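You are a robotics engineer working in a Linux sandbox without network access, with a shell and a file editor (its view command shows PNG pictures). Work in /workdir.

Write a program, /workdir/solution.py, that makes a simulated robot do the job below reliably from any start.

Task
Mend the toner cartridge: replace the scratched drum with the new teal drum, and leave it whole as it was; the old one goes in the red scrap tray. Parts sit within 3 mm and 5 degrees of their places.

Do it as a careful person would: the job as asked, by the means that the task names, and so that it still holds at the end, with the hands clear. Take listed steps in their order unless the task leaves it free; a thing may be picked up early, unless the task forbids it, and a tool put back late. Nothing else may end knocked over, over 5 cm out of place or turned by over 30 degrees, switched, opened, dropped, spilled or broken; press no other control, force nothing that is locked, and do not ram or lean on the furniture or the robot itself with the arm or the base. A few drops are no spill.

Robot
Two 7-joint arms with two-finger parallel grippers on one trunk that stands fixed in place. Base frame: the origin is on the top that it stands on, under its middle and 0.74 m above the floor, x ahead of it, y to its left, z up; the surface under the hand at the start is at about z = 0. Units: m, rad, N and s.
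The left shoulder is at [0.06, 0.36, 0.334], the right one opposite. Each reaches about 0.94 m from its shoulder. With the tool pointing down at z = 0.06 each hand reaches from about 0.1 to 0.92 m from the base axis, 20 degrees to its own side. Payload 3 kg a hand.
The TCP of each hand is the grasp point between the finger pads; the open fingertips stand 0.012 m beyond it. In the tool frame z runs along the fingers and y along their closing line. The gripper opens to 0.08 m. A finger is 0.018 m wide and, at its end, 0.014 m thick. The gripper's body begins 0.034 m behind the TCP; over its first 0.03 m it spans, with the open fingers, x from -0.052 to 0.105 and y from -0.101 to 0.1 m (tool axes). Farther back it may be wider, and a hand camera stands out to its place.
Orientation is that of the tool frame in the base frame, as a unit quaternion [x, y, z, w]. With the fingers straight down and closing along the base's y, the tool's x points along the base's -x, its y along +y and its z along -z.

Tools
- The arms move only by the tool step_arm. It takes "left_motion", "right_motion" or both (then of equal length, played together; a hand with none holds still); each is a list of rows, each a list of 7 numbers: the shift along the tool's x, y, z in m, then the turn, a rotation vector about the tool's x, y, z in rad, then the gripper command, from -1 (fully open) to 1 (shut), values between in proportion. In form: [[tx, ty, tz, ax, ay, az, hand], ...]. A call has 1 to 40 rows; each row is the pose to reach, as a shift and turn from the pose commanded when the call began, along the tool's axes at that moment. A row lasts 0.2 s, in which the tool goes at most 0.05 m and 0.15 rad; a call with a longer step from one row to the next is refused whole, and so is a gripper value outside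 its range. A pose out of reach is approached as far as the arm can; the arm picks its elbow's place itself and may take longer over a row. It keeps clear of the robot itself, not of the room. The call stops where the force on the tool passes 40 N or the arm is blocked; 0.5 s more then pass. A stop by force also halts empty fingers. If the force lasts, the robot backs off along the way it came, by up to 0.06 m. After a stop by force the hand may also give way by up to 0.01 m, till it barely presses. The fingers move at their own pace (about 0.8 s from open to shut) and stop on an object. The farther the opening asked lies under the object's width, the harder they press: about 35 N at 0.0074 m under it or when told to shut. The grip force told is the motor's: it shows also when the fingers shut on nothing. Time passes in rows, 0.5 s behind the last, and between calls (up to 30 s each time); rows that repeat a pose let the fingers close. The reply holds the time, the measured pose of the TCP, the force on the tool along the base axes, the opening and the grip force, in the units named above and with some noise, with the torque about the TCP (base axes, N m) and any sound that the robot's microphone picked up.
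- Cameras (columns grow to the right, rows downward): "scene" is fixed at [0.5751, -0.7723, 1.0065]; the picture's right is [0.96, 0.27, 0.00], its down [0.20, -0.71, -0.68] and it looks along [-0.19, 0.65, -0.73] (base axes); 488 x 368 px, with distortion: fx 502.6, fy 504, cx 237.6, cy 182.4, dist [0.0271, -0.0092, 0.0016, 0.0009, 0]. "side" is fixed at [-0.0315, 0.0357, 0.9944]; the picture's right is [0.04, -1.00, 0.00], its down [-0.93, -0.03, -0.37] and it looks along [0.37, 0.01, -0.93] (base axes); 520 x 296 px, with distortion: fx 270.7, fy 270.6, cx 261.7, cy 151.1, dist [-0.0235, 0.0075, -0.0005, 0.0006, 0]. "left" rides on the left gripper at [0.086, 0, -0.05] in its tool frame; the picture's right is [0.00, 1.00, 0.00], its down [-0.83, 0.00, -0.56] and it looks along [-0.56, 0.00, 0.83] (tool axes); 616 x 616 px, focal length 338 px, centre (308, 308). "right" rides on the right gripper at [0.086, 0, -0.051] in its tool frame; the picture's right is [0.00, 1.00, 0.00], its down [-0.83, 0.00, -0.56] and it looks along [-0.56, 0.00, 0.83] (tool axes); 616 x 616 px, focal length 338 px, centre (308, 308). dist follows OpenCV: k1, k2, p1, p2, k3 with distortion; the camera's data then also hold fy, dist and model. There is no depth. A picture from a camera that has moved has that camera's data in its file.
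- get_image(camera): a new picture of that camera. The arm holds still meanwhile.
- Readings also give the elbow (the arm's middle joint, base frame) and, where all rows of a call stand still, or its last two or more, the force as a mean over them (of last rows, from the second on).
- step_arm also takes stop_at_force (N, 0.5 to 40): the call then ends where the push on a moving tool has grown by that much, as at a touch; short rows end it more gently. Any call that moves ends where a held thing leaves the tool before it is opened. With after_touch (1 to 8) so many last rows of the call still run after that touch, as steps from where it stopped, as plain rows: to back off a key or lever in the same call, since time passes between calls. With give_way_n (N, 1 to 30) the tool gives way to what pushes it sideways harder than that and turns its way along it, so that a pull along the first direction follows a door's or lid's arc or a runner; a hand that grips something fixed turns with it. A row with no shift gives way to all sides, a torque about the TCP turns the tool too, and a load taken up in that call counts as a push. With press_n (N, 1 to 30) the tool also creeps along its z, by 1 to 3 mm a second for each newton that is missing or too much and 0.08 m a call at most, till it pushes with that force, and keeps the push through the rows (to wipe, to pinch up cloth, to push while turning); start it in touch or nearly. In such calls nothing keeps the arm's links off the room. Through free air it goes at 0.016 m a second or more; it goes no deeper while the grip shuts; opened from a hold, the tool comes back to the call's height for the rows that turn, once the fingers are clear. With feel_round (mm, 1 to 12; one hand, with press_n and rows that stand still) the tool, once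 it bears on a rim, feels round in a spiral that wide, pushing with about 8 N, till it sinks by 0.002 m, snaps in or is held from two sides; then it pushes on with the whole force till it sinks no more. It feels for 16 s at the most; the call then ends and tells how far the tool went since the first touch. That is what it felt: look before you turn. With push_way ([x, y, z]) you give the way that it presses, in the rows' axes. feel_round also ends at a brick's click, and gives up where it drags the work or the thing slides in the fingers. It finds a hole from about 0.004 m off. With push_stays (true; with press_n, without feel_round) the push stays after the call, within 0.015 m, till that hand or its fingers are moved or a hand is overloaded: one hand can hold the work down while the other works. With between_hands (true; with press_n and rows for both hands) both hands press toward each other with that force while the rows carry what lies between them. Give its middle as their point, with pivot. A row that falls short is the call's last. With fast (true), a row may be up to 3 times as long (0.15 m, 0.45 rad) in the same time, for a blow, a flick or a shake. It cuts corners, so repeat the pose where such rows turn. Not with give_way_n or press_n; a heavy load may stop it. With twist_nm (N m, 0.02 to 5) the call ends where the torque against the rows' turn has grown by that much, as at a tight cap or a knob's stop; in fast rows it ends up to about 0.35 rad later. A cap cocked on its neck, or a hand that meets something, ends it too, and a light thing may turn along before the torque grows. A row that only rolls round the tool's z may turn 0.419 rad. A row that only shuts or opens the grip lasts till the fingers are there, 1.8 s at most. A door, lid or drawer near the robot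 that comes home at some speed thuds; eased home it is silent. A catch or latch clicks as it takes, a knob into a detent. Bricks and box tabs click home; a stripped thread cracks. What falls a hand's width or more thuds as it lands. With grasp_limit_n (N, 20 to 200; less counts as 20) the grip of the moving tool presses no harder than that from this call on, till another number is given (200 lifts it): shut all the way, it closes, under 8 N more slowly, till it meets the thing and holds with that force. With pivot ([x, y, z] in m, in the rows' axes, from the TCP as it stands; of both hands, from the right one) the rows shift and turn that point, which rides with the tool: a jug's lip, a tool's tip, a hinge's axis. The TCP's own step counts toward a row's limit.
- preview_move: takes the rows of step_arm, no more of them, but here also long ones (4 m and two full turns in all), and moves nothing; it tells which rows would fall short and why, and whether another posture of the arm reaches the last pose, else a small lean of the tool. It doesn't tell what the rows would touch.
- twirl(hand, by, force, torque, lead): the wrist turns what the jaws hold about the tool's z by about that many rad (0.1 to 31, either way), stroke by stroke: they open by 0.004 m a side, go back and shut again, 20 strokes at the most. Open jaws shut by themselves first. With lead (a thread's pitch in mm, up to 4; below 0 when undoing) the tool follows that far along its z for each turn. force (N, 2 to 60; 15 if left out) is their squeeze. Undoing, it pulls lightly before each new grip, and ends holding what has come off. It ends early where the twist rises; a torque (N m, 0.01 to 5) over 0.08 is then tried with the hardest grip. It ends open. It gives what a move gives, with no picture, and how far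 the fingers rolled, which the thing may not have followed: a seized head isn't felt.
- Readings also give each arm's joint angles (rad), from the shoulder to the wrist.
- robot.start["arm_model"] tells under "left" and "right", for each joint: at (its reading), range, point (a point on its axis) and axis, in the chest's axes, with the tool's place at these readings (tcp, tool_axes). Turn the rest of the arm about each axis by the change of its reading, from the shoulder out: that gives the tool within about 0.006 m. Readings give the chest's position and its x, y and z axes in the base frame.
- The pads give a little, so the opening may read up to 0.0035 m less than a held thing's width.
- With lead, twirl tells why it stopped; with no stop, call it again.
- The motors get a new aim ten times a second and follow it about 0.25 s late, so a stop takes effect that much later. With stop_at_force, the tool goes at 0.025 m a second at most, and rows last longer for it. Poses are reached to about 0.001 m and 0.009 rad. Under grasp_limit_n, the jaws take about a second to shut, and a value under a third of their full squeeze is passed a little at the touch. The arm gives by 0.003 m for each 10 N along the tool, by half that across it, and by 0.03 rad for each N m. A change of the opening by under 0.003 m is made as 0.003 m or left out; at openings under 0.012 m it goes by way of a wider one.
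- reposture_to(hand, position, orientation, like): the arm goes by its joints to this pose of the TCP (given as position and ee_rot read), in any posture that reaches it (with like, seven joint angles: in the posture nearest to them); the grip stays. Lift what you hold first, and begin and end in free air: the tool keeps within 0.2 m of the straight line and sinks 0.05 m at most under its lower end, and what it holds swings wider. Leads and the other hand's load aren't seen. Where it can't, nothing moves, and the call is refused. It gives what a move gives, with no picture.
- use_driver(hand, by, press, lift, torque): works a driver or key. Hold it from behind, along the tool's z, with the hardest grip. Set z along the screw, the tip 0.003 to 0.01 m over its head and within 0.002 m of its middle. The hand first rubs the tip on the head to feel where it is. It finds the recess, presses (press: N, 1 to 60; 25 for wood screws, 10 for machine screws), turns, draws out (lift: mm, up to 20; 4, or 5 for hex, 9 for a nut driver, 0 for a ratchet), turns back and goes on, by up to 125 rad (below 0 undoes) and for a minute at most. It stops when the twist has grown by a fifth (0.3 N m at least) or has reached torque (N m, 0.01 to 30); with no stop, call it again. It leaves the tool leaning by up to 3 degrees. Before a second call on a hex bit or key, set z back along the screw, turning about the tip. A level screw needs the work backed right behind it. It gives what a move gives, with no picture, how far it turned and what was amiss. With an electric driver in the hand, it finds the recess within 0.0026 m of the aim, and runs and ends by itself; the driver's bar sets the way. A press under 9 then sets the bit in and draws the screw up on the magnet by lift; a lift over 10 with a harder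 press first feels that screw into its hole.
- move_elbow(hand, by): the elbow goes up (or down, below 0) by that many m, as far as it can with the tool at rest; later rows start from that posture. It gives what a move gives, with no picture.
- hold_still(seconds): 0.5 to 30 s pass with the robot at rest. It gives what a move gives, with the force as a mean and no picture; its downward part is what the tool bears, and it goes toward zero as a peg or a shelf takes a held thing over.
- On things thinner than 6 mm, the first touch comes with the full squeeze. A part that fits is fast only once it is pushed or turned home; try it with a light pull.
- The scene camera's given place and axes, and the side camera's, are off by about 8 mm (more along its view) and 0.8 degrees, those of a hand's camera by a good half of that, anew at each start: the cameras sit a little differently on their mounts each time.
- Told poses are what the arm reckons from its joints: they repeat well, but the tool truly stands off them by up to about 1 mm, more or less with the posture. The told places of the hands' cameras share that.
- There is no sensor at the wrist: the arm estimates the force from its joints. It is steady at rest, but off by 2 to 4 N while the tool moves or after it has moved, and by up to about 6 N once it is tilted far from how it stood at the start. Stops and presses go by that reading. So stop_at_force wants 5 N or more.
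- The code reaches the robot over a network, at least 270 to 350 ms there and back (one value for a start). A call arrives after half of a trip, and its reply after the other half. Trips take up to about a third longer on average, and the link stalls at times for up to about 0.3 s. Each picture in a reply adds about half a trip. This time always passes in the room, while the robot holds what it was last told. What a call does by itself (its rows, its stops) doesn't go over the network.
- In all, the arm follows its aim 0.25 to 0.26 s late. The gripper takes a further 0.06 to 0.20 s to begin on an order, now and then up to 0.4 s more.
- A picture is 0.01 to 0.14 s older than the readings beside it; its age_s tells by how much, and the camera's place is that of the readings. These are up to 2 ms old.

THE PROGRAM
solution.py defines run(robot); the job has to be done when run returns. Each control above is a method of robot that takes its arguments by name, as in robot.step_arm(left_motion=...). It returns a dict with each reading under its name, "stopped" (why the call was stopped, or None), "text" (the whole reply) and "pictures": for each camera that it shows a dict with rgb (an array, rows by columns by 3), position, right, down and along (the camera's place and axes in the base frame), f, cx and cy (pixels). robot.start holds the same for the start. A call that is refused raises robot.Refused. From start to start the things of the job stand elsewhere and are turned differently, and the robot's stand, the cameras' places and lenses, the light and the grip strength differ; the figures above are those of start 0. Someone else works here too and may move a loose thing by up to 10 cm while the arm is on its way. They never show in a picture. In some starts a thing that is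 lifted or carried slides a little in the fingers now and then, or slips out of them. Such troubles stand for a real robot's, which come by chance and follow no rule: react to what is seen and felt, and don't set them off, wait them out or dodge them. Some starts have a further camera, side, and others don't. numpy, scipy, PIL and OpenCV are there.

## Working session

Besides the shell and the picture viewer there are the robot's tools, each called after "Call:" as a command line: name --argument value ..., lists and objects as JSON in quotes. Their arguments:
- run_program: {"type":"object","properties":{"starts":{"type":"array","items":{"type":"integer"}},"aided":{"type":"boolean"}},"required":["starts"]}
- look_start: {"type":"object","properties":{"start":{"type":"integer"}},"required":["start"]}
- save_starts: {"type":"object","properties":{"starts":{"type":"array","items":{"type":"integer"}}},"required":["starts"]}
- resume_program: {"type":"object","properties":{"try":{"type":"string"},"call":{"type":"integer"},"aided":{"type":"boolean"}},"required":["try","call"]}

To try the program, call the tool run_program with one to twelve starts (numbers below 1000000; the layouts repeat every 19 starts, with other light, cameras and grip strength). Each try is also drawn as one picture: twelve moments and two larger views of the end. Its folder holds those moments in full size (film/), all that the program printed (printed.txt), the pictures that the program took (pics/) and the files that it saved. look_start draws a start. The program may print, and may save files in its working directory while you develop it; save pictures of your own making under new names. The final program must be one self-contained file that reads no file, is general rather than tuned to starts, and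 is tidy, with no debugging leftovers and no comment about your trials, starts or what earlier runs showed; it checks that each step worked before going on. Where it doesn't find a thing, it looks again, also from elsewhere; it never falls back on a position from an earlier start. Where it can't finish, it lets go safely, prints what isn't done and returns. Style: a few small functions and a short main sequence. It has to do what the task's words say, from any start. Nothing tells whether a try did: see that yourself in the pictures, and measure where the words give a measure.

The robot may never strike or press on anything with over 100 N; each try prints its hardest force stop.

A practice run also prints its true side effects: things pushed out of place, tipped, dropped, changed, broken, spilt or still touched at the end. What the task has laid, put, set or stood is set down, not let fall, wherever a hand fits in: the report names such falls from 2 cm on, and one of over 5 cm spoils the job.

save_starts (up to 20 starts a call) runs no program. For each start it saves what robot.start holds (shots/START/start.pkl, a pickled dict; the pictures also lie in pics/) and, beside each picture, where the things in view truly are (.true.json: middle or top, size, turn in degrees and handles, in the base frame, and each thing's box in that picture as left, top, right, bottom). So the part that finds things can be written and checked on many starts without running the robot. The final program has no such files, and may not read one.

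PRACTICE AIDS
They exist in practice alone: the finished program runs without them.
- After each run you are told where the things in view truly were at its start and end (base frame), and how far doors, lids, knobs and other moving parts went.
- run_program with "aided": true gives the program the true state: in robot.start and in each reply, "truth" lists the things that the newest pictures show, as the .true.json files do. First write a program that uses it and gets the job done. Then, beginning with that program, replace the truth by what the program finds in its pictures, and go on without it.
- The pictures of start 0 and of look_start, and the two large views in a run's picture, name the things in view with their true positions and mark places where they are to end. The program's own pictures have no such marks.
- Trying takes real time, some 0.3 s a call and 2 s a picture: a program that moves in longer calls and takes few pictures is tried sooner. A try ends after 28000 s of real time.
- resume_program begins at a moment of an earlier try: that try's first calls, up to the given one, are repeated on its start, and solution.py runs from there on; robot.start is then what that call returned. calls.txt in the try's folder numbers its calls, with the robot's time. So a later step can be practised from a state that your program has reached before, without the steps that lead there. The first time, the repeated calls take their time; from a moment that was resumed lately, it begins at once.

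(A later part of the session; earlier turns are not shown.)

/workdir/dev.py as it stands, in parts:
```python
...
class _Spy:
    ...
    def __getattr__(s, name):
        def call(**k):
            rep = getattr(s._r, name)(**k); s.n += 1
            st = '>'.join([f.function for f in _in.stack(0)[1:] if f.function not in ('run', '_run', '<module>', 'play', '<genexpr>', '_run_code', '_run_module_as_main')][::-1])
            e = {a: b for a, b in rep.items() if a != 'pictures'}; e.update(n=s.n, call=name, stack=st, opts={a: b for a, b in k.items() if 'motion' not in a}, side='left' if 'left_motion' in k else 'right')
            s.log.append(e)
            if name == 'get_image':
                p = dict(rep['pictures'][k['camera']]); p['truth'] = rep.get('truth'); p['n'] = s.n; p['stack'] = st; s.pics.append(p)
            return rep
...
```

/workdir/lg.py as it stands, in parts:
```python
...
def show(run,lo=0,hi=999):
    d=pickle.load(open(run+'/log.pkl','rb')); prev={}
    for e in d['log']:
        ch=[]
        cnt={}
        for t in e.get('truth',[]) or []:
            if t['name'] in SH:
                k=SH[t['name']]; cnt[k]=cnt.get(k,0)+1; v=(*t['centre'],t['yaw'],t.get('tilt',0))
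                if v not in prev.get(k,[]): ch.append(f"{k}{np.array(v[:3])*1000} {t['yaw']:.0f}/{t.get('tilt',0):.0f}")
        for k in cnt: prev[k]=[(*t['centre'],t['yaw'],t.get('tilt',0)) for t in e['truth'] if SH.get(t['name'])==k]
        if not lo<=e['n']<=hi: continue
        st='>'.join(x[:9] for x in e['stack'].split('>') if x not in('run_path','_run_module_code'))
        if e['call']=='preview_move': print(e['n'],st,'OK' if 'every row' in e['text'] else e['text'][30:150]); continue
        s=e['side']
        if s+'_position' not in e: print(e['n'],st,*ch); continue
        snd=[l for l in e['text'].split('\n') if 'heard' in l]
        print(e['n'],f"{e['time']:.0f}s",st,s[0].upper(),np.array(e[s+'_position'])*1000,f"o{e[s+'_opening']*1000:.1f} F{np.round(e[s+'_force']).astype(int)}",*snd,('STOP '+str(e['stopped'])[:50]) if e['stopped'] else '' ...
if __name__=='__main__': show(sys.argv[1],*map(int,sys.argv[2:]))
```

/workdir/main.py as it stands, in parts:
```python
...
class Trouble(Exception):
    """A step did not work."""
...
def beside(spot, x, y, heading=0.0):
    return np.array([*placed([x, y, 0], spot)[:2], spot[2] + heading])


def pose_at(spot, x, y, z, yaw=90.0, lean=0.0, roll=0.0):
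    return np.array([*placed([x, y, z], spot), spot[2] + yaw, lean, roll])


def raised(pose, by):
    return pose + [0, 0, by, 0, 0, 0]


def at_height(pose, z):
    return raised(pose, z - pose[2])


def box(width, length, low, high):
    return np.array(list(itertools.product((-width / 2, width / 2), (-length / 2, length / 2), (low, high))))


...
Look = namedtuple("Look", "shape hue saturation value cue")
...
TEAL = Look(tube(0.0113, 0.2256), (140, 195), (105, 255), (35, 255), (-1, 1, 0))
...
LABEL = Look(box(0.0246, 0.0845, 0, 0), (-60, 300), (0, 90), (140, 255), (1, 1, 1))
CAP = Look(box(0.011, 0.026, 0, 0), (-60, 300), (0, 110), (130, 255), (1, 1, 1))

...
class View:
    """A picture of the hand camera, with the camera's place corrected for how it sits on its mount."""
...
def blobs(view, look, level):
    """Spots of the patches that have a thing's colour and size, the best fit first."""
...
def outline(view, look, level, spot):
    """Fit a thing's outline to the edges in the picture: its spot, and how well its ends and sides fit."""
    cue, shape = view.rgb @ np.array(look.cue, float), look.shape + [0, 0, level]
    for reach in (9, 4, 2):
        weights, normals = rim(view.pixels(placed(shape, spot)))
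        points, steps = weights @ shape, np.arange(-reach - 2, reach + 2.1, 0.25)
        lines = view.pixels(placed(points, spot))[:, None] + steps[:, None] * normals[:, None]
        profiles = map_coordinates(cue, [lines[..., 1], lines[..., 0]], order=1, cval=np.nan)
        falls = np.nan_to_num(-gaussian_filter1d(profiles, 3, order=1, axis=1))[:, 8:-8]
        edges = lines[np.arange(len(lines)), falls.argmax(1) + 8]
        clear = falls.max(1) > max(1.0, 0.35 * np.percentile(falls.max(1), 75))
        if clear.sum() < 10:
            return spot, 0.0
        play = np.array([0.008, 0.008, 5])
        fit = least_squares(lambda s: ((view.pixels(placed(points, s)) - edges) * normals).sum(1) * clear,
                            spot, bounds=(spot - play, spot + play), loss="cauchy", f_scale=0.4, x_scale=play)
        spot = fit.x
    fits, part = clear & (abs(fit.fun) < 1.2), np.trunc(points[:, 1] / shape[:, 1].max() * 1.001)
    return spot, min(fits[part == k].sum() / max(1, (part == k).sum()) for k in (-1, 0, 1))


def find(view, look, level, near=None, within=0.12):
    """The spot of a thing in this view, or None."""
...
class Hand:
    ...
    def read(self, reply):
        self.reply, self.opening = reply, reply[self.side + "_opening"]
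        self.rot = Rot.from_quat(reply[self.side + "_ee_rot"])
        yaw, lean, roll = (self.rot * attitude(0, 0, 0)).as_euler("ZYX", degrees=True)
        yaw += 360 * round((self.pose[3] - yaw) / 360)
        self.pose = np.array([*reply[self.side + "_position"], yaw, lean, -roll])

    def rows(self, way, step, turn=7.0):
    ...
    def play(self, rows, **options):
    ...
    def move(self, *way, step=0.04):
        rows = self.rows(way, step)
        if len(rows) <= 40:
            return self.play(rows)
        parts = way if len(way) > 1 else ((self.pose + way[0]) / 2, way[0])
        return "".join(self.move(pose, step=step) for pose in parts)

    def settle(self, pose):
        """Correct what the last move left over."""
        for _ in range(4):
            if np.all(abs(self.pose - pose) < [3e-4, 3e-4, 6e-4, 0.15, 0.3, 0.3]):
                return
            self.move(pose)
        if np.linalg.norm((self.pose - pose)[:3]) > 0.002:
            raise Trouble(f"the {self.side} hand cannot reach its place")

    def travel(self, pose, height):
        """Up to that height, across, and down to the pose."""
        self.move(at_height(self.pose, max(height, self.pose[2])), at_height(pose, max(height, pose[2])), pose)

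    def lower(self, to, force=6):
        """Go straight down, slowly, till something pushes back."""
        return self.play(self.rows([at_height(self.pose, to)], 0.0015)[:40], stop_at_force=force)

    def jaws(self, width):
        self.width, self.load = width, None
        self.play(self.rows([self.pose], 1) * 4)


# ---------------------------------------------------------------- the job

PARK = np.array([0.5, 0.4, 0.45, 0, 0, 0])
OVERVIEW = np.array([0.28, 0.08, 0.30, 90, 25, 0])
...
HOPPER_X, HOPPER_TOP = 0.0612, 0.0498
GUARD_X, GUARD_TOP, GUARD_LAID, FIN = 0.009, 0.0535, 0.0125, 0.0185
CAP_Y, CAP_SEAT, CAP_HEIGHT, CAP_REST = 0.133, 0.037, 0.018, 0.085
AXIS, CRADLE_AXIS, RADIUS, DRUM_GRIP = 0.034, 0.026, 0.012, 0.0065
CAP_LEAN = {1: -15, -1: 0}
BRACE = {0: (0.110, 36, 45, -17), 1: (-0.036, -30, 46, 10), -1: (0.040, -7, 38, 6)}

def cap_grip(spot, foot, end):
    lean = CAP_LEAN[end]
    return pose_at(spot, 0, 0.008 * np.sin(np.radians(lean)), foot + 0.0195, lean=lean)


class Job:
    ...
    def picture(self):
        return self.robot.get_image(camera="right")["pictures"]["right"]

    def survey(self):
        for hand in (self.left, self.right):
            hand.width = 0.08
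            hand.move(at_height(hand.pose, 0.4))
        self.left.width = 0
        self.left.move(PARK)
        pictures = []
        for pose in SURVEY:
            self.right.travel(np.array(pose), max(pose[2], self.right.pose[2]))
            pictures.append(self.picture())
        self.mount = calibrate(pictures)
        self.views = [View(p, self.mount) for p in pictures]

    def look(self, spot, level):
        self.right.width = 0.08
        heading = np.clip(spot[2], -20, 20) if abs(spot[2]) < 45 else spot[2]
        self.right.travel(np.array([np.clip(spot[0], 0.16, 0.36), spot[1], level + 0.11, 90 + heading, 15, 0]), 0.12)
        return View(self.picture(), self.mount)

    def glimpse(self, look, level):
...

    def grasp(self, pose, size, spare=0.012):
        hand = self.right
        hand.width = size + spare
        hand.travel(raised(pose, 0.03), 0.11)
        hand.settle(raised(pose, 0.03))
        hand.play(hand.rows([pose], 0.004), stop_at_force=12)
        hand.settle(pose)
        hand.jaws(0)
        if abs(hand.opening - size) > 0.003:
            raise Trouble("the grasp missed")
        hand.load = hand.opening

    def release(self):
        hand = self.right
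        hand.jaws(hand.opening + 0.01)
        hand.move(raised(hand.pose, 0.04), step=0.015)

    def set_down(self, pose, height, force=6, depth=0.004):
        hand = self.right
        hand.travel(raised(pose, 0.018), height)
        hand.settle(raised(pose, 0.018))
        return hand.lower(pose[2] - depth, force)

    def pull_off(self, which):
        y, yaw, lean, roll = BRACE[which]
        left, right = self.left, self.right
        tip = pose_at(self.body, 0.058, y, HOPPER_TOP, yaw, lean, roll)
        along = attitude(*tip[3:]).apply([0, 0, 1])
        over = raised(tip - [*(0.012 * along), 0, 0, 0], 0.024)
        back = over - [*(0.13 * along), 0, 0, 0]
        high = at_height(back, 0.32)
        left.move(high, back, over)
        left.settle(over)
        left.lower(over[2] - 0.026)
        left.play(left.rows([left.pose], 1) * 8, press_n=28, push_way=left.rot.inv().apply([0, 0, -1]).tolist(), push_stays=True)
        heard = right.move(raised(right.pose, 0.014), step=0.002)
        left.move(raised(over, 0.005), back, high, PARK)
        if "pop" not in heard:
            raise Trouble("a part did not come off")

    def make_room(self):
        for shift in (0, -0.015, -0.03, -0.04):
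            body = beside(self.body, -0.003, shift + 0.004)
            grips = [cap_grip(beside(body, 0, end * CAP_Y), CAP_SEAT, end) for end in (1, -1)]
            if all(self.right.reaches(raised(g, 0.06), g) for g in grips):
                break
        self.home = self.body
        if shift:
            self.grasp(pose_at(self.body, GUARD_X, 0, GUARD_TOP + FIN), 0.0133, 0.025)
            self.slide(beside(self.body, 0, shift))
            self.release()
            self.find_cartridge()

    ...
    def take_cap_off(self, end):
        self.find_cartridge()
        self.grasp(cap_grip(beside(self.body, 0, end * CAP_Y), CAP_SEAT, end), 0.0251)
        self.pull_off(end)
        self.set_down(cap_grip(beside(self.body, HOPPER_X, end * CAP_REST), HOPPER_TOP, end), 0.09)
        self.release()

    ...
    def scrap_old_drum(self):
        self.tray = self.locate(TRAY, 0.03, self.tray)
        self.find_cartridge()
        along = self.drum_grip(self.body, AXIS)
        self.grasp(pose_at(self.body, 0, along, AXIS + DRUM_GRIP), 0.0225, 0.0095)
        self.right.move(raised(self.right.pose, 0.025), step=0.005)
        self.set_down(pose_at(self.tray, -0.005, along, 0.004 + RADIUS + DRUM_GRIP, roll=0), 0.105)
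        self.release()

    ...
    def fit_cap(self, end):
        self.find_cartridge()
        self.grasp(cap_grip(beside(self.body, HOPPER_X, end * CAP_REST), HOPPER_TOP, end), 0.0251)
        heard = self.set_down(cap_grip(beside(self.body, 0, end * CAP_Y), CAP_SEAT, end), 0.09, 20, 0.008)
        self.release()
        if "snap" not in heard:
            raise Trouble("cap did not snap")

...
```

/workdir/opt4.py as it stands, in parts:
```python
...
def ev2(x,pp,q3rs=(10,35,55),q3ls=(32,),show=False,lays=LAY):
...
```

```bash
cd /workdir && cat > t4.py <<'EOF'
from opt4 import *
for name,pp,rls,hys in (('l',[0,0.133,0.057],(0,-6,-12),(-80,-50,-20,10)),('r',[0,-0.133,0.057],(0,),(0,30,60)),('g',[0.009,0,0.071],(0,),(90,110))):
  for att in ((0,50,0),(-10,50,15),(-25,50,20),(36,48,-17)):
    for rl in rls:
        print(name,att,rl,[(hy,ev2(np.array([hy,*att,rl]),np.array(pp)).reshape(4,-1).min(1).__mul__(1000).astype(int).tolist()) for hy in hys])
EOF
OMP_NUM_THREADS=1 python3 t4.py
```

```text
l (0, 50, 0) 0 [(-80, [28, 20, 0, 10]), (-50, [32, 30, 9, 17]), (-20, [34, 34, 15, 26]), (10, [9, 9, 9, 9])]
l (0, 50, 0) -6 [(-80, [23, 20, -2, 6]), (-50, [29, 29, 3, 16]), (-20, [25, 26, 10, 24]), (10, [4, 4, 4, 3])]
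l (0, 50, 0) -12 [(-80, [13, 16, -13, -1]), (-50, [20, 21, -7, 9]), (-20, [4, 6, 0, 3]), (10, [-1, 0, -2, -3])]
l (-10, 50, 15) 0 [(-80, [38, 35, 9, 23]), (-50, [38, 39, 21, 32]), (-20, [29, 29, 29, 29]), (10, [6, 6, 6, 6])]
l (-10, 50, 15) -6 [(-80, [35, 35, 8, 20]), (-50, [31, 31, 16, 29]), (-20, [18, 18, 14, 15]), (10, [2, 2, 1, 1])]
l (-10, 50, 15) -12 [(-80, [26, 27, -2, 12]), (-50, [8, 10, 7, 8]), (-20, [-1, 1, -1, -2]), (10, [-2, -2, -3, -2])]
l (-25, 50, 20) 0 [(-80, [38, 30, 7, 19]), (-50, [38, 38, 18, 27]), (-20, [36, 37, 26, 34]), (10, [24, 25, 23, 25])]
l (-25, 50, 20) -6 [(-80, [33, 29, 6, 15]), (-50, [30, 31, 12, 25]), (-20, [19, 20, 14, 17]), (10, [17, 19, 10, 14])]
l (-25, 50, 20) -12 [(-80, [23, 25, -5, 6]), (-50, [8, 10, 1, 7]), (-20, [0, 4, 0, 0]), (10, [5, 10, 0, 3])]
l (36, 48, -17) 0 [(-80, [35, 33, 7, 20]), (-50, [36, 36, 19, 31]), (-20, [15, 15, 15, 15]), (10, [-10, -10, -10, -10])]
l (36, 48, -17) -6 [(-80, [32, 34, 5, 18]), (-50, [34, 34, 15, 31]), (-20, [7, 7, 7, 6]), (10, [-17, -17, -17, -17])]
l (36, 48, -17) -12 [(-80, [25, 32, -4, 11]), (-50, [25, 25, 6, 24]), (-20, [-1, -1, 0, 0]), (10, [-25, -25, -24, -24])]
r (0, 50, 0) 0 [(0, [17, 16, 16, 17]), (30, [38, 37, 37, 38]), (60, [38, 37, 37, 38])]
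r (-10, 50, 15) 0 [(0, [25, 25, 25, 25]), (30, [38, 38, 38, 38]), (60, [38, 38, 38, 38])]
r (-25, 50, 20) 0 [(0, [13, 13, 13, 13]), (30, [38, 38, 38, 38]), (60, [38, 38, 38, 38])]
r (36, 48, -17) 0 [(0, [41, 41, 41, 41]), (30, [41, 41, 41, 41]), (60, [41, 41, 41, 41])]
g (0, 50, 0) 0 [(90, [-10, -10, -11, -10]), (110, [0, 0, 0, 0])]
g (-10, 50, 15) 0 [(90, [-10, -10, -11, -10]), (110, [3, 3, 2, 2])]
g (-25, 50, 20) 0 [(90, [-24, -24, -25, -24]), (110, [-9, -9, -9, -9])]
g (36, 48, -17) 0 [(90, [19, 19, 19, 19]), (110, [35, 35, 34, 35])]
```

```bash
cd /workdir && python3 - <<'EOF'
s=open('main.py').read()
a=s.index('    def settle(self, pose):'); b=s.index('    def jaws(self, width):')
s=s[:a]+'''    def travel(self, pose, height):
        """Up to that height, across, and down to the pose."""
        self.move(at_height(self.pose, max(height, self.pose[2])), at_height(pose, max(height, pose[2])), pose)

    def hover(self, pose, height):
        """Come to a pose from above, in two goes: the second takes out what the first left over."""
        self.travel(raised(pose, 0.012), height)
        self.move(pose, step=0.004)
        if np.linalg.norm((self.pose - pose)[:3]) > 0.003:
            raise Trouble(f"the {self.side} hand cannot reach its place")

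    def lower(self, pose, force=6, step=0.0015):
        """Go straight down to the pose, slowly, unless something pushes back first."""
        return self.play(self.rows([at_height(pose, self.pose[2] - step), pose], step)[:40], stop_at_force=force)

'''+s[b:]
s=s.replace('''        hand.travel(raised(pose, 0.03), 0.11)
        hand.settle(raised(pose, 0.03))
        hand.play(hand.rows([pose], 0.004), stop_at_force=12)
        hand.settle(pose)
''','''        hand.hover(raised(pose, 0.022), 0.11)
        hand.lower(pose, 12, 0.003)
''')
s=s.replace('''        hand.travel(raised(pose, 0.018), height)
        hand.settle(raised(pose, 0.018))
        return hand.lower(pose[2] - depth, force)''','''        hand.hover(raised(pose, 0.018), height)
        return hand.lower(raised(pose, -depth), force)''')
s=s.replace('''        left.settle(over)
        left.lower(over[2] - 0.026)''','''        if np.linalg.norm((left.pose - over)[:3]) > 0.006:
            raise Trouble("the left hand cannot reach the cartridge")
        left.lower(raised(over, -0.026))''')
s=s.replace('''CAP_LEAN = {1: -15, -1: 0}
BRACE = {0: (0.110, 36, 45, -17), 1: (-0.036, -30, 46, 10), -1: (0.040, -7, 38, 6)}''','''BRACE = {0: (0.110, 36, 45, -17), 1: (-0.03, -25, 50, 20), -1: (0.035, -10, 42, 8)}''')
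s=s.replace('''    lean = CAP_LEAN[end]
    return pose_at(spot, 0, 0.008 * np.sin(np.radians(lean)), foot + 0.0195, lean=lean)''','''    return pose_at(spot, 0, 0, foot + 0.0185)''')
s=s.replace("for shift in (0, -0.015, -0.03, -0.04):","for shift in (0, -0.015, -0.03, -0.04, -0.05, -0.06):")
s=s.replace("0.09)\n        self.release()","0.10)\n        self.release()").replace("0.09, 20, 0.008","0.10, 20, 0.008")
open('main.py','w').write(s)
d=open('dev.py').read()
d=d.replace("            s.log.append(e)","            e['row'] = k.get(e['side'] + '_motion', [None])[-1]; s.log.append(e)")
open('dev.py','w').write(d)
l=open('lg.py').read()
l=l.replace("        snd=[","""        err=''
        if e.get('row') and s in lastp:
            p0,q0=lastp[s]; tg=np.array(p0)+Rot.from_quat(q0).apply(e['row'][:3]); err='e'+str((np.array(e[s+'_position'])-tg)*1000)
        snd=[""").replace("np.array(e[s+'_position'])*1000,","np.array(e[s+'_position'])*1000,err,")
l=l.replace("    for e in d['log']:\n","    lastp={}; pe=None\n    for e in d['log']:\n        if pe is not None and 'left_position' in pe: lastp={s:(pe[s+'_position'],pe[s+'_ee_rot']) for s in('left','right')}\n        pe=e\n")
l=l.replace("v=(*t['centre'],t['yaw'],t.get('tilt',0))","v=(*t['centre'],t['yaw'])").replace("(*t['centre'],t['yaw'],t.get('tilt',0)) for t","(*t['centre'],t['yaw']) for t").replace("[:50])","[8:18])")
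open('lg.py','w').write(l)
EOF
cat main.py dev.py > solution.py
```

```text
(no output)
```

Call:
run_program --starts '[0]' --aided true

```text
start 0: the program ran to its end; ended at 237 s after 109 calls; force stops 0; side effects: none; picture: runs/026_start0/film.png
truly, at the start (base frame, m): new teal drum middle [0.338, 0.096, 0.026], turned -84.0 degrees; bearing cap middle [0.198, 0.173, 0.046], turned -90.0 degrees; bearing cap middle [0.198, -0.093, 0.046], turned -90.0 degrees; drum guard middle [0.207, 0.04, 0.057], turned -90.0 degrees; scratched drum middle [0.198, 0.04, 0.034], turned -90.0 degrees; tray top [0.438, 0.04, 0.004], turned -90.0 degrees; cartridge leaflet middle [0.611, 0.096, 0.133], turned -92.0 degrees; key chart middle [0.529, -0.41, 0.133], turned -90.0 degrees; red scrap tray middle [0.438, 0.04, 0.015], turned -90.0 degrees; drum cradle middle [0.338, 0.096, 0.012], turned -84.0 degrees; six key cap middle [0.334, -0.208, 0.014], turned -90.0 degrees; lock key cap middle [0.334, -0.25, 0.014], turned -90.0 degrees
truly, at the end (base frame, m): new teal drum middle [0.197, 0.04, 0.034], turned -91.0 degrees; bearing cap middle [0.258, 0.124, 0.059], turned -90.0 degrees; bearing cap middle [0.195, -0.093, 0.048], turned -90.0 degrees; drum guard middle [0.105, 0.12, 0.015], turned -90.0 degrees; scratched drum middle [0.433, 0.038, 0.017], turned -90.0 degrees; tray top [0.438, 0.04, 0.004], turned -90.0 degrees; back key cap middle [0.25, -0.208, 0.014], turned -90.0 degrees; refilled toner cartridge middle [0.226, 0.04, 0.025], turned -91.0 degrees; zero key cap middle [0.292, -0.2, 0.014], turned -90.0 degrees; eight key cap middle [0.25, -0.25, 0.014], turned -90.0 degrees; six key cap middle [0.334, -0.208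, 0.014], turned -90.0 degrees; minus key cap middle [0.292, -0.25, 0.014], turned -90.0 degrees; key drying rack middle [0.296, -0.25, 0.007], turned -90.0 degrees; four key cap middle [0.25, -0.292, 0.014], turned -90.0 degrees; lock key cap middle [0.334, -0.25, 0.014], turned -90.0 degrees; two key cap middle [0.292, -0.292, 0.014], turned -90.0 degrees
Not done: cap did not snap
```

```bash
cd /workdir && python3 lg.py runs/026_start0 16 | sed 's/travel>move/tm/; s/locate>look>//'
```

```text
16 33s find_cart>tm R [258.2  40.8 159.5] e[-0.1  0.2 -0.3] o80.0 F[1 2 0] 
17 find_cart>picture
18 make_room>reaches OK
19 make_room>reaches OK
20 take_guar>free_plac>reaches OK
21 38s take_guar>grasp>hover>tm R [206.7  40.5 106.2] e[-0.1  0.2  0.2] o38.6 F[0 1 2] 
22 40s take_guar>grasp>hover>move R [206.8  40.3  93.7] e[-0.   0.  -0.3] o38.6 F[-1  0  2] 
23 43s take_guar>grasp>lower R [207.1  40.4  71.6] e[ 0.3  0.1 -0.4] o38.6 F[0 1 2] 
24 45s take_guar>grasp>jaws R [207.1  40.2  71.5] e[ 0.  -0.2 -0.1] o13.3 F[0 1 2]  B[227.  40.  25.] -90/0
25 49s take_guar>pull_off>move L [265.7 152.5  80. ] e[ 1.4  0.2 -1.7] o0.0 F[ 1 -3  4] 
26 52s take_guar>pull_off>lower L [264.3 152.4  67. ] e[-0.1  0.2 11.1] o0.0 F[ 0 -2  5] STOP in row 12  O[197.  40.  34.] -90/15 B[226.  40.  25.] -90/0
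27 55s take_guar>pull_off L [264.4 152.5  66.6] e[ 0.1  0.1 -0.4] o0.0 F[-4 -1 26] 
28 57s take_guar>pull_off>move R [206.8  40.   85.8] e[-0.2 -0.1  0.4] o13.3 F[ 0  0 -1] heard: pop  G[207.  40.  71.] -90/0 O[198.  40.  34.] -90/15 B[227.  40.  25.] -90/0
29 62s take_guar>pull_off>move L [498.5 397.9 447.1] e[-1.9 -1.9 -2.9] o0.0 F[-1 -2  2] 
30 64s take_guar>set_down>hover>tm R [104.8 120.4  61.1] e[-0.3  0.4  0.2] o13.3 F[0 1 2]  G[105. 120.  46.] -90/0
31 66s take_guar>set_down>hover>move R [104.9 119.7  48.7] e[-0.1 -0.3 -0.3] o13.3 F[-1  0  2]  G[105. 120.  34.] -90/0
32 70s take_guar>set_down>lower R [105.9 120.5  29.5] e[0.9 0.5 2.5] o13.3 F[-1  0  1] STOP in row 16  G[106. 120.  15.] -90/0
33 72s take_guar>release>jaws R [105.1 119.4  29.5] e[-0.8 -1.1  0. ] o23.2 F[-1  0  1]  G[105. 120.  15.] -90/0
34 73s take_guar>release>move R [105.5 119.7  69.3] e[ 0.4  0.3 -0.2] o23.2 F[-1  1 -2] 
35 76s take_cap_>find_cart>tm R [259.5  39.6 159.2] e[ 0.5 -0.7 -0.6] o79.8 F[-1  2  0] 
36 take_cap_>find_cart>picture
37 79s take_cap_>grasp>hover>tm R [197.2 174.2  89.5] e[-1.3  0.6  0. ] o36.8 F[0 1 2] 
38 81s take_cap_>grasp>hover>move R [199.3 173.2  77.7] e[ 0.8 -0.4  0.2] o36.8 F[-1  0  2] 
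39 84s take_cap_>grasp>lower R [198.8 173.8  55.1] e[ 0.3  0.2 -0.4] o36.8 F[0 1 2] 
40 86s take_cap_>grasp>jaws R [198.8 173.9  55.2] e[0.  0.1 0.1] o25.3 F[-1  1  2]  C[199. 173.  46.] -90/0
41 91s take_cap_>pull_off>move L [266.3  10.6  81. ] e[0.5 0.3 0.2] o0.0 F[ 0 -2  2] 
42 94s take_cap_>pull_off>lower L [265.6  10.   67. ] e[-0.3 -0.6 12. ] o0.0 F[ 1 -3  4] STOP in row 13 
43 97s take_cap_>pull_off L [265.7   9.8  66.5] e[ 0.1 -0.2 -0.5] o0.0 F[-4  2 28] 
44 99s take_cap_>pull_off>move R [199.  173.7  68.6] e[ 0.2 -0.2 -0.5] o25.3 F[ 0  0 -1] heard: pop  C[199. 173.  60.] -90/0 C[199. -93.  46.] -90/0
45 104s take_cap_>pull_off>move L [497.6 403.7 441.2] e[-2.6  3.7 -8.8] o0.0 F[ 0 -2  2] 
46 106s take_cap_>set_down>hover>tm R [259.7 125.1  99.3] e[ 0.2 -0.5  0.9] o25.1 F[-3  2  0]  C[260. 124.  90.] -90/0
47 108s take_cap_>set_down>hover>move R [259.1 125.8  85.7] e[-0.5  0.3 -0.6] o25.1 F[-1  1  1]  C[259. 125.  76.] -90/0
48 112s take_cap_>set_down>lower R [260.3 126.5  68.8] e[0.7 1.  4.5] o25.1 F[-1  0  3] STOP in row 16  C[260. 126.  59.] -90/0
49 114s take_cap_>release>jaws R [259.6 125.2  68.7] e[-0.7 -1.3 -0.1] o35.2 F[0 2 1]  C[259. 124.  59.] -90/0
50 115s take_cap_>release>move R [259.9 125.7 108.3] e[ 0.3  0.5 -0.4] o35.2 F[-2  2  0] 
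51 117s take_cap_>find_cart>tm R [259.5  40.5 159.8] e[-0. -0.  0.] o79.8 F[-1  1  0] 
52 take_cap_>find_cart>picture
53 120s take_cap_>grasp>hover>tm R [198.6 -93.6  90. ] e[-0.1 -0.5  0.5] o37.5 F[-1  0  2] 
54 122s take_cap_>grasp>hover>move R [198.2 -93.6  77.6] e[-0.5 -0.5  0.1] o37.5 F[0 1 2] 
55 125s take_cap_>grasp>lower R [199.6 -92.7  57.8] e[0.9 0.4 2.3] o37.7 F[-1 -5 24] STOP in row 9 ( C[260. 124.  59.] -90/0
56 127s take_cap_>grasp>jaws R [199.1 -92.   58.1] e[-0.5  0.7  0.3] o25.1 F[-2  0 10] heard: pop  C[260. 125.  59.] -90/0 C[199. -92.  46.] -90/0 O[199.  41.  34.] -90/15 B[228.  41.  25.] -90/0
57 132s take_cap_>pull_off>move L [265.5  75.2  82.3] e[-0.6  0.4 -0.1] o0.0 F[ 0 -3  3]  C[200. -92.  46.] -90/0
58 136s take_cap_>pull_off>lower L [265.2  74.5  66.3] e[ 0.  -0.5  9.7] o0.0 F[ 1 -2  4] heard: snap STOP in row 15  C[199. -92.  46.] -90/0
59 138s take_cap_>pull_off L [265.3  74.4  65.8] e[ 0.1 -0.1 -0.5] o0.0 F[-4  0 28] 
60 140s take_cap_>pull_off>move R [199.7 -92.1  71.7] e[ 0.4  0.1 -0.4] o25.1 F[-1  1  0] heard: pop  C[200. -92.  60.] -90/0
61 145s take_cap_>pull_off>move L [497.6 404.3 442.3] e[-2.5  4.3 -7.7] o0.0 F[-1 -1  0]  O[200.  41.  34.] -90/15
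62 147s take_cap_>set_down>hover>tm R [260.2 -45.3  99. ] e[ 0.2 -0.1  0.8] o25.1 F[-2 -1  1]  C[260. -45.  87.] -90/1
63 149s take_cap_>set_down>hover>move R [260.  -44.9  86.1] e[-0.   0.4 -0.2] o25.1 F[0 1 1]  C[260. -45.  74.] -90/1
64 152s take_cap_>set_down>lower R [259.8 -45.7  70.7] e[-0.2 -0.4  6.4] o25.1 F[0 0 3] STOP in row 14  C[260. -46.  59.] -91/1
65 154s take_cap_>release>jaws R [259.8 -45.7  70.7] e[0. 0. 0.] o35.2 F[0 0 2] 
66 156s take_cap_>release>move R [259.5 -45.4 109.9] e[-0.3  0.3 -0.8] o35.2 F[0 1 0] 
67 158s scrap_old>tm R [360.1  41.1 139.9] e[ 0.1  0.2 -0.1] o80.0 F[0 0 0] 
68 scrap_old>picture
69 160s scrap_old>find_cart>tm R [259.8  39.4 159.8] e[-0.4 -0.3  0. ] o80.0 F[2 1 0] 
70 scrap_old>find_cart>picture
71 scrap_old>drum_grip>reaches OK
72 164s scrap_old>grasp>hover>tm R [199.4  41.4  74.6] e[-0.1 -0.   0.1] o31.5 F[-1  0  1] 
73 166s scrap_old>grasp>hover>move R [199.7  41.   63. ] e[ 0.2 -0.4  0.5] o31.5 F[-1  1  1] 
74 168s scrap_old>grasp>lower R [199.5  41.8  40.5] e[-0.   0.4  0. ] o31.5 F[0 2 2] 
75 170s scrap_old>grasp>jaws R [199.4  41.7  40.3] e[-0.1 -0.1 -0.2] o22.3 F[-1  2  3] 
76 172s scrap_old>move R [199.1  41.4  64.9] e[-0.3 -0.3 -0.4] o22.3 F[ 0 -1 -2]  O[199.  41.  59.] -90/15
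77 175s scrap_old>set_down>hover>tm R [434.1  38.8  52.7] e[0.9 0.3 0.2] o22.3 F[-1  1  1]  O[434.  38.  46.] -91/15
78 177s scrap_old>set_down>hover>move R [433.   38.9  41.5] e[-0.2  0.4  1. ] o22.3 F[-1  2  2]  O[433.  39.  35.] -91/15
79 181s scrap_old>set_down>lower R [432.7  38.2  23.8] e[-0.5 -0.3  5.3] o22.3 F[0 1 2] STOP in row 16  O[433.  38.  17.] -90/15
80 183s scrap_old>release>jaws R [432.7  38.2  23.8] e[0. 0. 0.] o32.4 F[-1  1  1] 
81 184s scrap_old>release>move R [433.1  37.9  63.7] e[ 0.4 -0.3 -0.1] o32.4 F[-1  2  1] 
82 187s fit_new_d>find_cart>tm R [260.6  41.4 159.6] e[-0.1  0.  -0.2] o80.0 F[0 1 0] 
83 fit_new_d>find_cart>picture
84 189s fit_new_d>tm R [338.   96.2 135.3] e[ 0.3 -0.3 -0.7] o80.0 F[-1  0 -1] 
85 fit_new_d>picture
86 192s fit_new_d>tm R [338.1  96.1 136.8] e[ 0.4 -0.4  0.8] o80.0 F[ 0  0 -1] 
87 fit_new_d>picture
88 fit_new_d>drum_grip>reaches OK
89 195s fit_new_d>grasp>hover>tm R [337.1  97.   66. ] e[-1.   0.6 -0.5] o32.2 F[-1  1  2] 
90 197s fit_new_d>grasp>hover>move R [338.4  96.5  54.3] e[ 0.3  0.1 -0.2] o32.2 F[-1  1  2] 
91 199s fit_new_d>grasp>lower R [338.4  97.   33.2] e[0.3 0.6 0.7] o32.2 F[0 1 1] 
92 202s fit_new_d>grasp>jaws R [338.5  96.9  33.2] e[ 0.1 -0.1  0. ] o22.8 F[0 1 0]  N[339.  96.  26.] -84/0 K[339.  96.  12.] -84/0
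93 203s fit_new_d>move R [338.5  96.4  52.4] e[ 0.  -0.5 -0.8] o22.8 F[-1  1 -3]  N[339.  96.  46.] -84/0
94 206s fit_new_d>set_down>hover>tm R [198.8  41.3  71.2] e[-0.8  0.1  0.7] o22.8 F[0 1 1]  N[199.  41.  64.] -90/0
95 207s fit_new_d>set_down>hover>move R [200.2  41.6  58.3] e[ 0.6  0.4 -0.2] o22.8 F[0 2 1]  N[200.  41.  52.] -91/0
96 211s fit_new_d>set_down>lower R [199.5  41.2  40.7] e[-0.1 -0.   4.2] o22.8 F[-1  1  2] STOP in row 16  N[200.  41.  34.] -90/0
97 214s fit_new_d>release>jaws R [199.4  41.2  40.7] e[-0.1  0.   0. ] o32.9 F[-1  1  1]  N[199.  41.  34.] -90/8
98 215s fit_new_d>release>move R [199.9  41.2  80.3] e[ 0.5  0.  -0.4] o32.9 F[-1  1  0] 
99 217s fit_cap>find_cart>tm R [260.6  41.5 160.1] e[-0.2  0.3  0.3] o80.0 F[-1  0  0] 
100 fit_cap>find_cart>picture
101 220s fit_cap>grasp>hover>tm R [260.9 -44.  102.5] e[ 0.1 -0.5  0.2] o37.0 F[0 1 2] 
102 222s fit_cap>grasp>hover>move R [260.6 -42.9  90.2] e[-0.2  0.6 -0.1] o37.0 F[-1  0  2] 
103 224s fit_cap>grasp>lower R [260.8 -43.2  67.8] e[-0.   0.3 -0.5] o37.0 F[-1  2  2] 
104 226s fit_cap>grasp>jaws R [260.9 -43.4  67.8] e[ 0.1 -0.2  0. ] o25.3 F[-1  2  2]  C[261. -46.  59.] -90/0
105 228s fit_cap>set_down>hover>tm R [200.1 -92.1  86. ] e[ 0.5 -0.7  0.5] o25.3 F[0 1 1]  C[200. -94.  77.] -90/0
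106 230s fit_cap>set_down>hover>move R [199.1 -91.6  73.9] e[-0.5 -0.2  0.4] o25.3 F[0 0 2]  C[199. -94.  65.] -90/0
107 233s fit_cap>set_down>lower R [199.8 -90.8  58.4] e[ 0.2  0.6 10.9] o25.3 F[-1  2  0] STOP in row 14  N[199.  40.  34.] -90/15 C[200. -93.  50.] -90/0
108 235s fit_cap>release>jaws R [200.3 -90.6  58.1] e[ 0.5  0.2 -0.3] o35.2 F[0 1 6]  N[197.  40.  34.] -91/15 C[259. 124.  59.] -90/0 C[196. -93.  49.] -90/1 B[226.  40.  25.] -91/0
109 237s fit_cap>release>move R [199.5 -90.3  98.5] e[-0.8  0.3  0.4] o35.2 F[ 0  1 -2]  C[258. 124.  59.] -90/0 C[195. -93.  48.] -90/0
```

```bash
cd /workdir && cat > pv.py <<'EOF'
import pickle,sys,cv2,numpy as np,os
out=[]
for a in sys.argv[2:]:
    r,ns=a.split(':'); d=pickle.load(open(f'runs/{r}/log.pkl','rb'))
    for p in d['pics']:
        if ns=='all' or str(p['n']) in ns.split(','):
            im=(255*(p['rgb'][...,::-1]/255.)**0.7).astype(np.uint8); S=int(os.environ.get('S',616)); im=cv2.resize(im,(S,S),interpolation=cv2.INTER_AREA)
            cv2.putText(im,f"{r} {p['n']}",(4,16),0,0.5,(0,255,255),1); out.append(im)
c=int(sys.argv[1])
while len(out)%c: out.append(out[0]*0)
cv2.imwrite('view/m.png',np.vstack([np.hstack(out[i:i+c]) for i in range(0,len(out),c)]))
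EOF
python3 pv.py 3 026_start0:68,85,100
```

```text
(no output)
```

View /workdir/view/m.png

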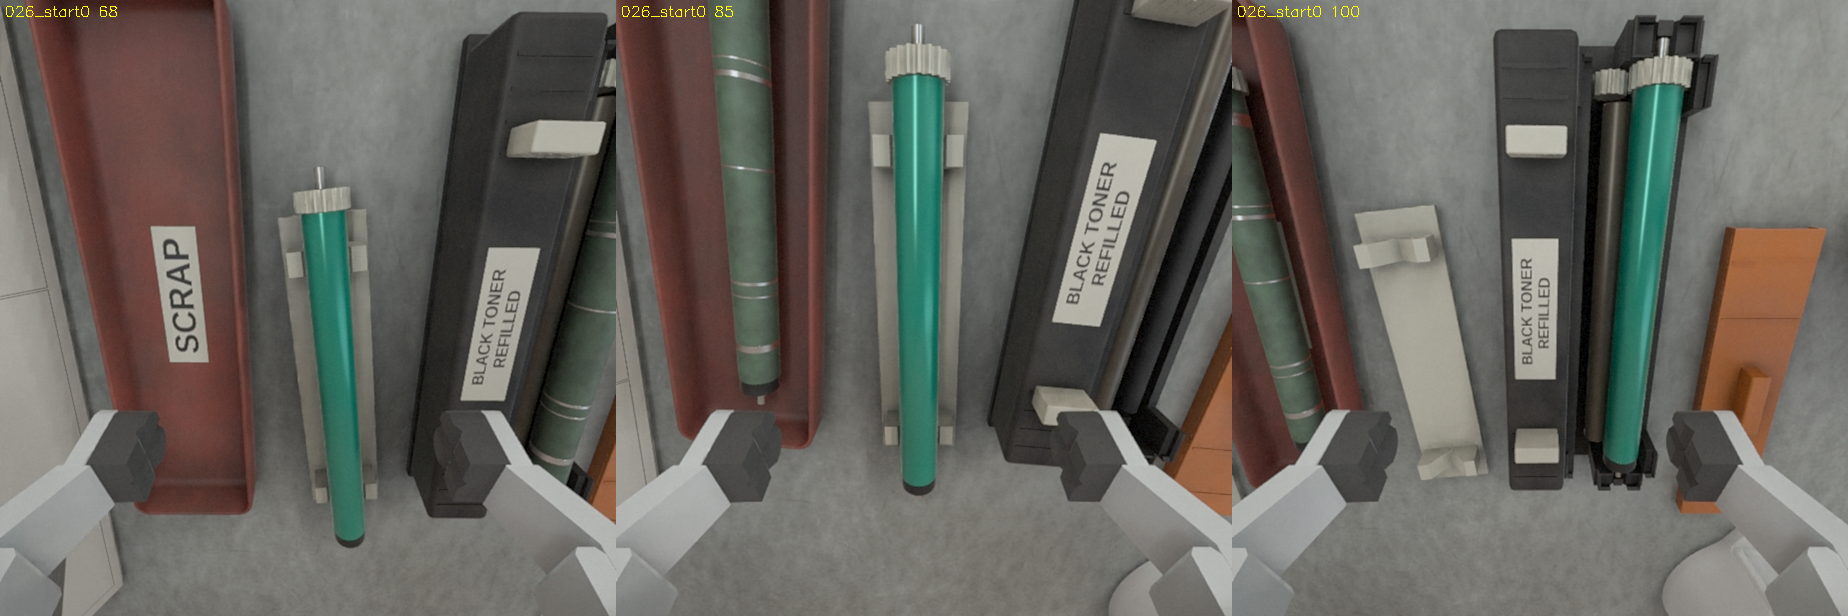

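```bash
cd /workdir && cat > t5.py <<'EOF'
exec(open('main.py').read())
import pickle,sys
np.set_printoptions(precision=1,suppress=True,linewidth=200)
d=pickle.load(open('runs/026_start0/log.pkl','rb'))
for p in d['pics']:
    v=View(p,d['mount'])
    for n,l,z in (('teal',TEAL,0.026),('teal',TEAL,0.034),('cap',CAP,0.0678),('label',LABEL,HOPPER_TOP)):
        if p['n'] in (85,87,100):
            print(p['n'],n,z,[(b*[1000,1000,1],outline(v,l,z,b)[0]*[1000,1000,1],round(outline(v,l,z,b)[1],2)) for b in blobs(v,l,z)])
EOF
python3 t5.py
```

```text
85 teal 0.026 [(array([337.4, 101. ,   6.3]), array([338. ,  96.1,   6.2]), np.float64(0.46))]
85 teal 0.034 [(array([337.7,  98.1,   6.2]), array([337.9,  98.3,   6.2]), np.float64(0.0))]
85 cap 0.0678 [(array([492.3, 249.5, -10.3]), array([496.2, 249.4, -25.3]), np.float64(0.1)), (array([349.7, -13.2, -86.2]), array([347.8, -13.6, -84.7]), np.float64(0.0))]
85 label 0.0498 [(array([260.5,  41.5,   0. ]), array([260.6,  41.3,  -0. ]), np.float64(1.0))]
87 teal 0.026 [(array([337.4, 101.2,   6.3]), array([338.1,  96.4,   6.2]), np.float64(1.0))]
87 teal 0.034 [(array([337.7,  98.2,   6.3]), array([337.7,  98.6,   6.3]), np.float64(0.0))]
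87 cap 0.0678 [(array([494.4, 254.2, -10.3]), array([499.2, 253.3, -25.3]), np.float64(0.0)), (array([349.7, -14.5, -83.3]), array([351.3, -13.1, -84.5]), np.float64(0.0))]
87 label 0.0498 [(array([260.5,  41.5,   0. ]), array([260.7,  41.5,  -0. ]), np.float64(1.0))]
100 teal 0.026 [(array([196.5,  48.5,   0. ]), array([196.8,  49.1,  -0.4]), np.float64(0.04))]
100 teal 0.034 [(array([199. ,  45.5,   0. ]), array([199.9,  41.3,   0. ]), np.float64(0.81))]
100 cap 0.0678 [(array([463.3, 215. , -18.4]), array([465.7, 213.7, -33.4]), np.float64(0.0)), (array([260., -45., -90.]), array([260.1, -45.3, -90.6]), np.float64(1.0)), (array([260., 125., -90.]), array([260. , 125.2, -89.3]), np.float64(0.52)), (array([320.5, -13.5, -90. ]), array([319. , -11.6, -84. ]), np.float64(0.0)), (array([208., -71., -90.]), array([210. , -71.6, -85.9]), np.float64(0.32))]
100 label 0.0498 [(array([260.5,  41. ,   0. ]), array([260.9,  41.5,  -0.1]), np.float64(1.0)), (array([324.9,  67.1,   1.9]), array([331.3,  73.1,   6.2]), np.float64(0.0))]
```

```bash
cd /workdir && python3 - <<'EOF'
s=open('main.py').read()
s=s.replace("for reach in (9, 4, 2):","for reach in (12, 6, 3, 2):")
s=s.replace("CAP = Look(box(0.011, 0.026, 0, 0)","CAP = Look(box(0.011, 0.026, -0.018, 0)")
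s=s.replace("CAP_Y, CAP_SEAT, CAP_HEIGHT, CAP_REST = 0.133, 0.037, 0.018, 0.085","CAP_Y, CAP_SEAT, CAP_HEIGHT, CAP_REST = 0.133, 0.037, 0.018, {1: -0.058, -1: -0.085}")
s=s.replace("end * CAP_REST","CAP_REST[end]")
s=s.replace("foot + 0.0185","foot + 0.019")
s=s.replace("def grasp(self, pose, size, spare=0.012):","def grasp(self, pose, size, spare=0.007):")
s=s.replace("hand.jaws(hand.opening + 0.01)","hand.jaws(hand.opening + (0.006 if hand.opening > 0.0242 else 0.008))")
s=s.replace("0.0225, 0.0095)","0.0225, 0.0085)")
s=s.replace('''        self.grasp(cap_grip(beside(self.body, HOPPER_X, CAP_REST[end]), HOPPER_TOP, end), 0.0251)
        heard''','''        spot = find(self.view, CAP, HOPPER_TOP + CAP_HEIGHT, beside(self.body, HOPPER_X, CAP_REST[end]), 0.012)
        if spot is None:
            raise Trouble("cap not found")
        spot[2] = (spot[2] + 180) % 180 - 90
        self.grasp(cap_grip(spot, HOPPER_TOP, end), 0.0251)
        heard''')
s=s.replace('''        return View(self.picture(), self.mount)
''','''        self.view = View(self.picture(), self.mount)
        return self.view
''')
s=s.replace("hand.width = 0.08\n            hand.move(at","hand.width = 0.08\n            hand.move(at")
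s=s.replace('''self.right.travel(np.array([np.clip(spot[0], 0.16, 0.36), spot[1], level + 0.11, 90 + heading, 15, 0]), 0.12)''','''self.right.travel(np.array([np.clip(spot[0], 0.16, 0.36), spot[1], level + (0.19 if level == 0.03 else 0.11), 90 + heading, 15, 0]), 0.12)''')
open('main.py','w').write(s)
EOF
cat main.py dev.py > solution.py
```

```text
(no output)
```

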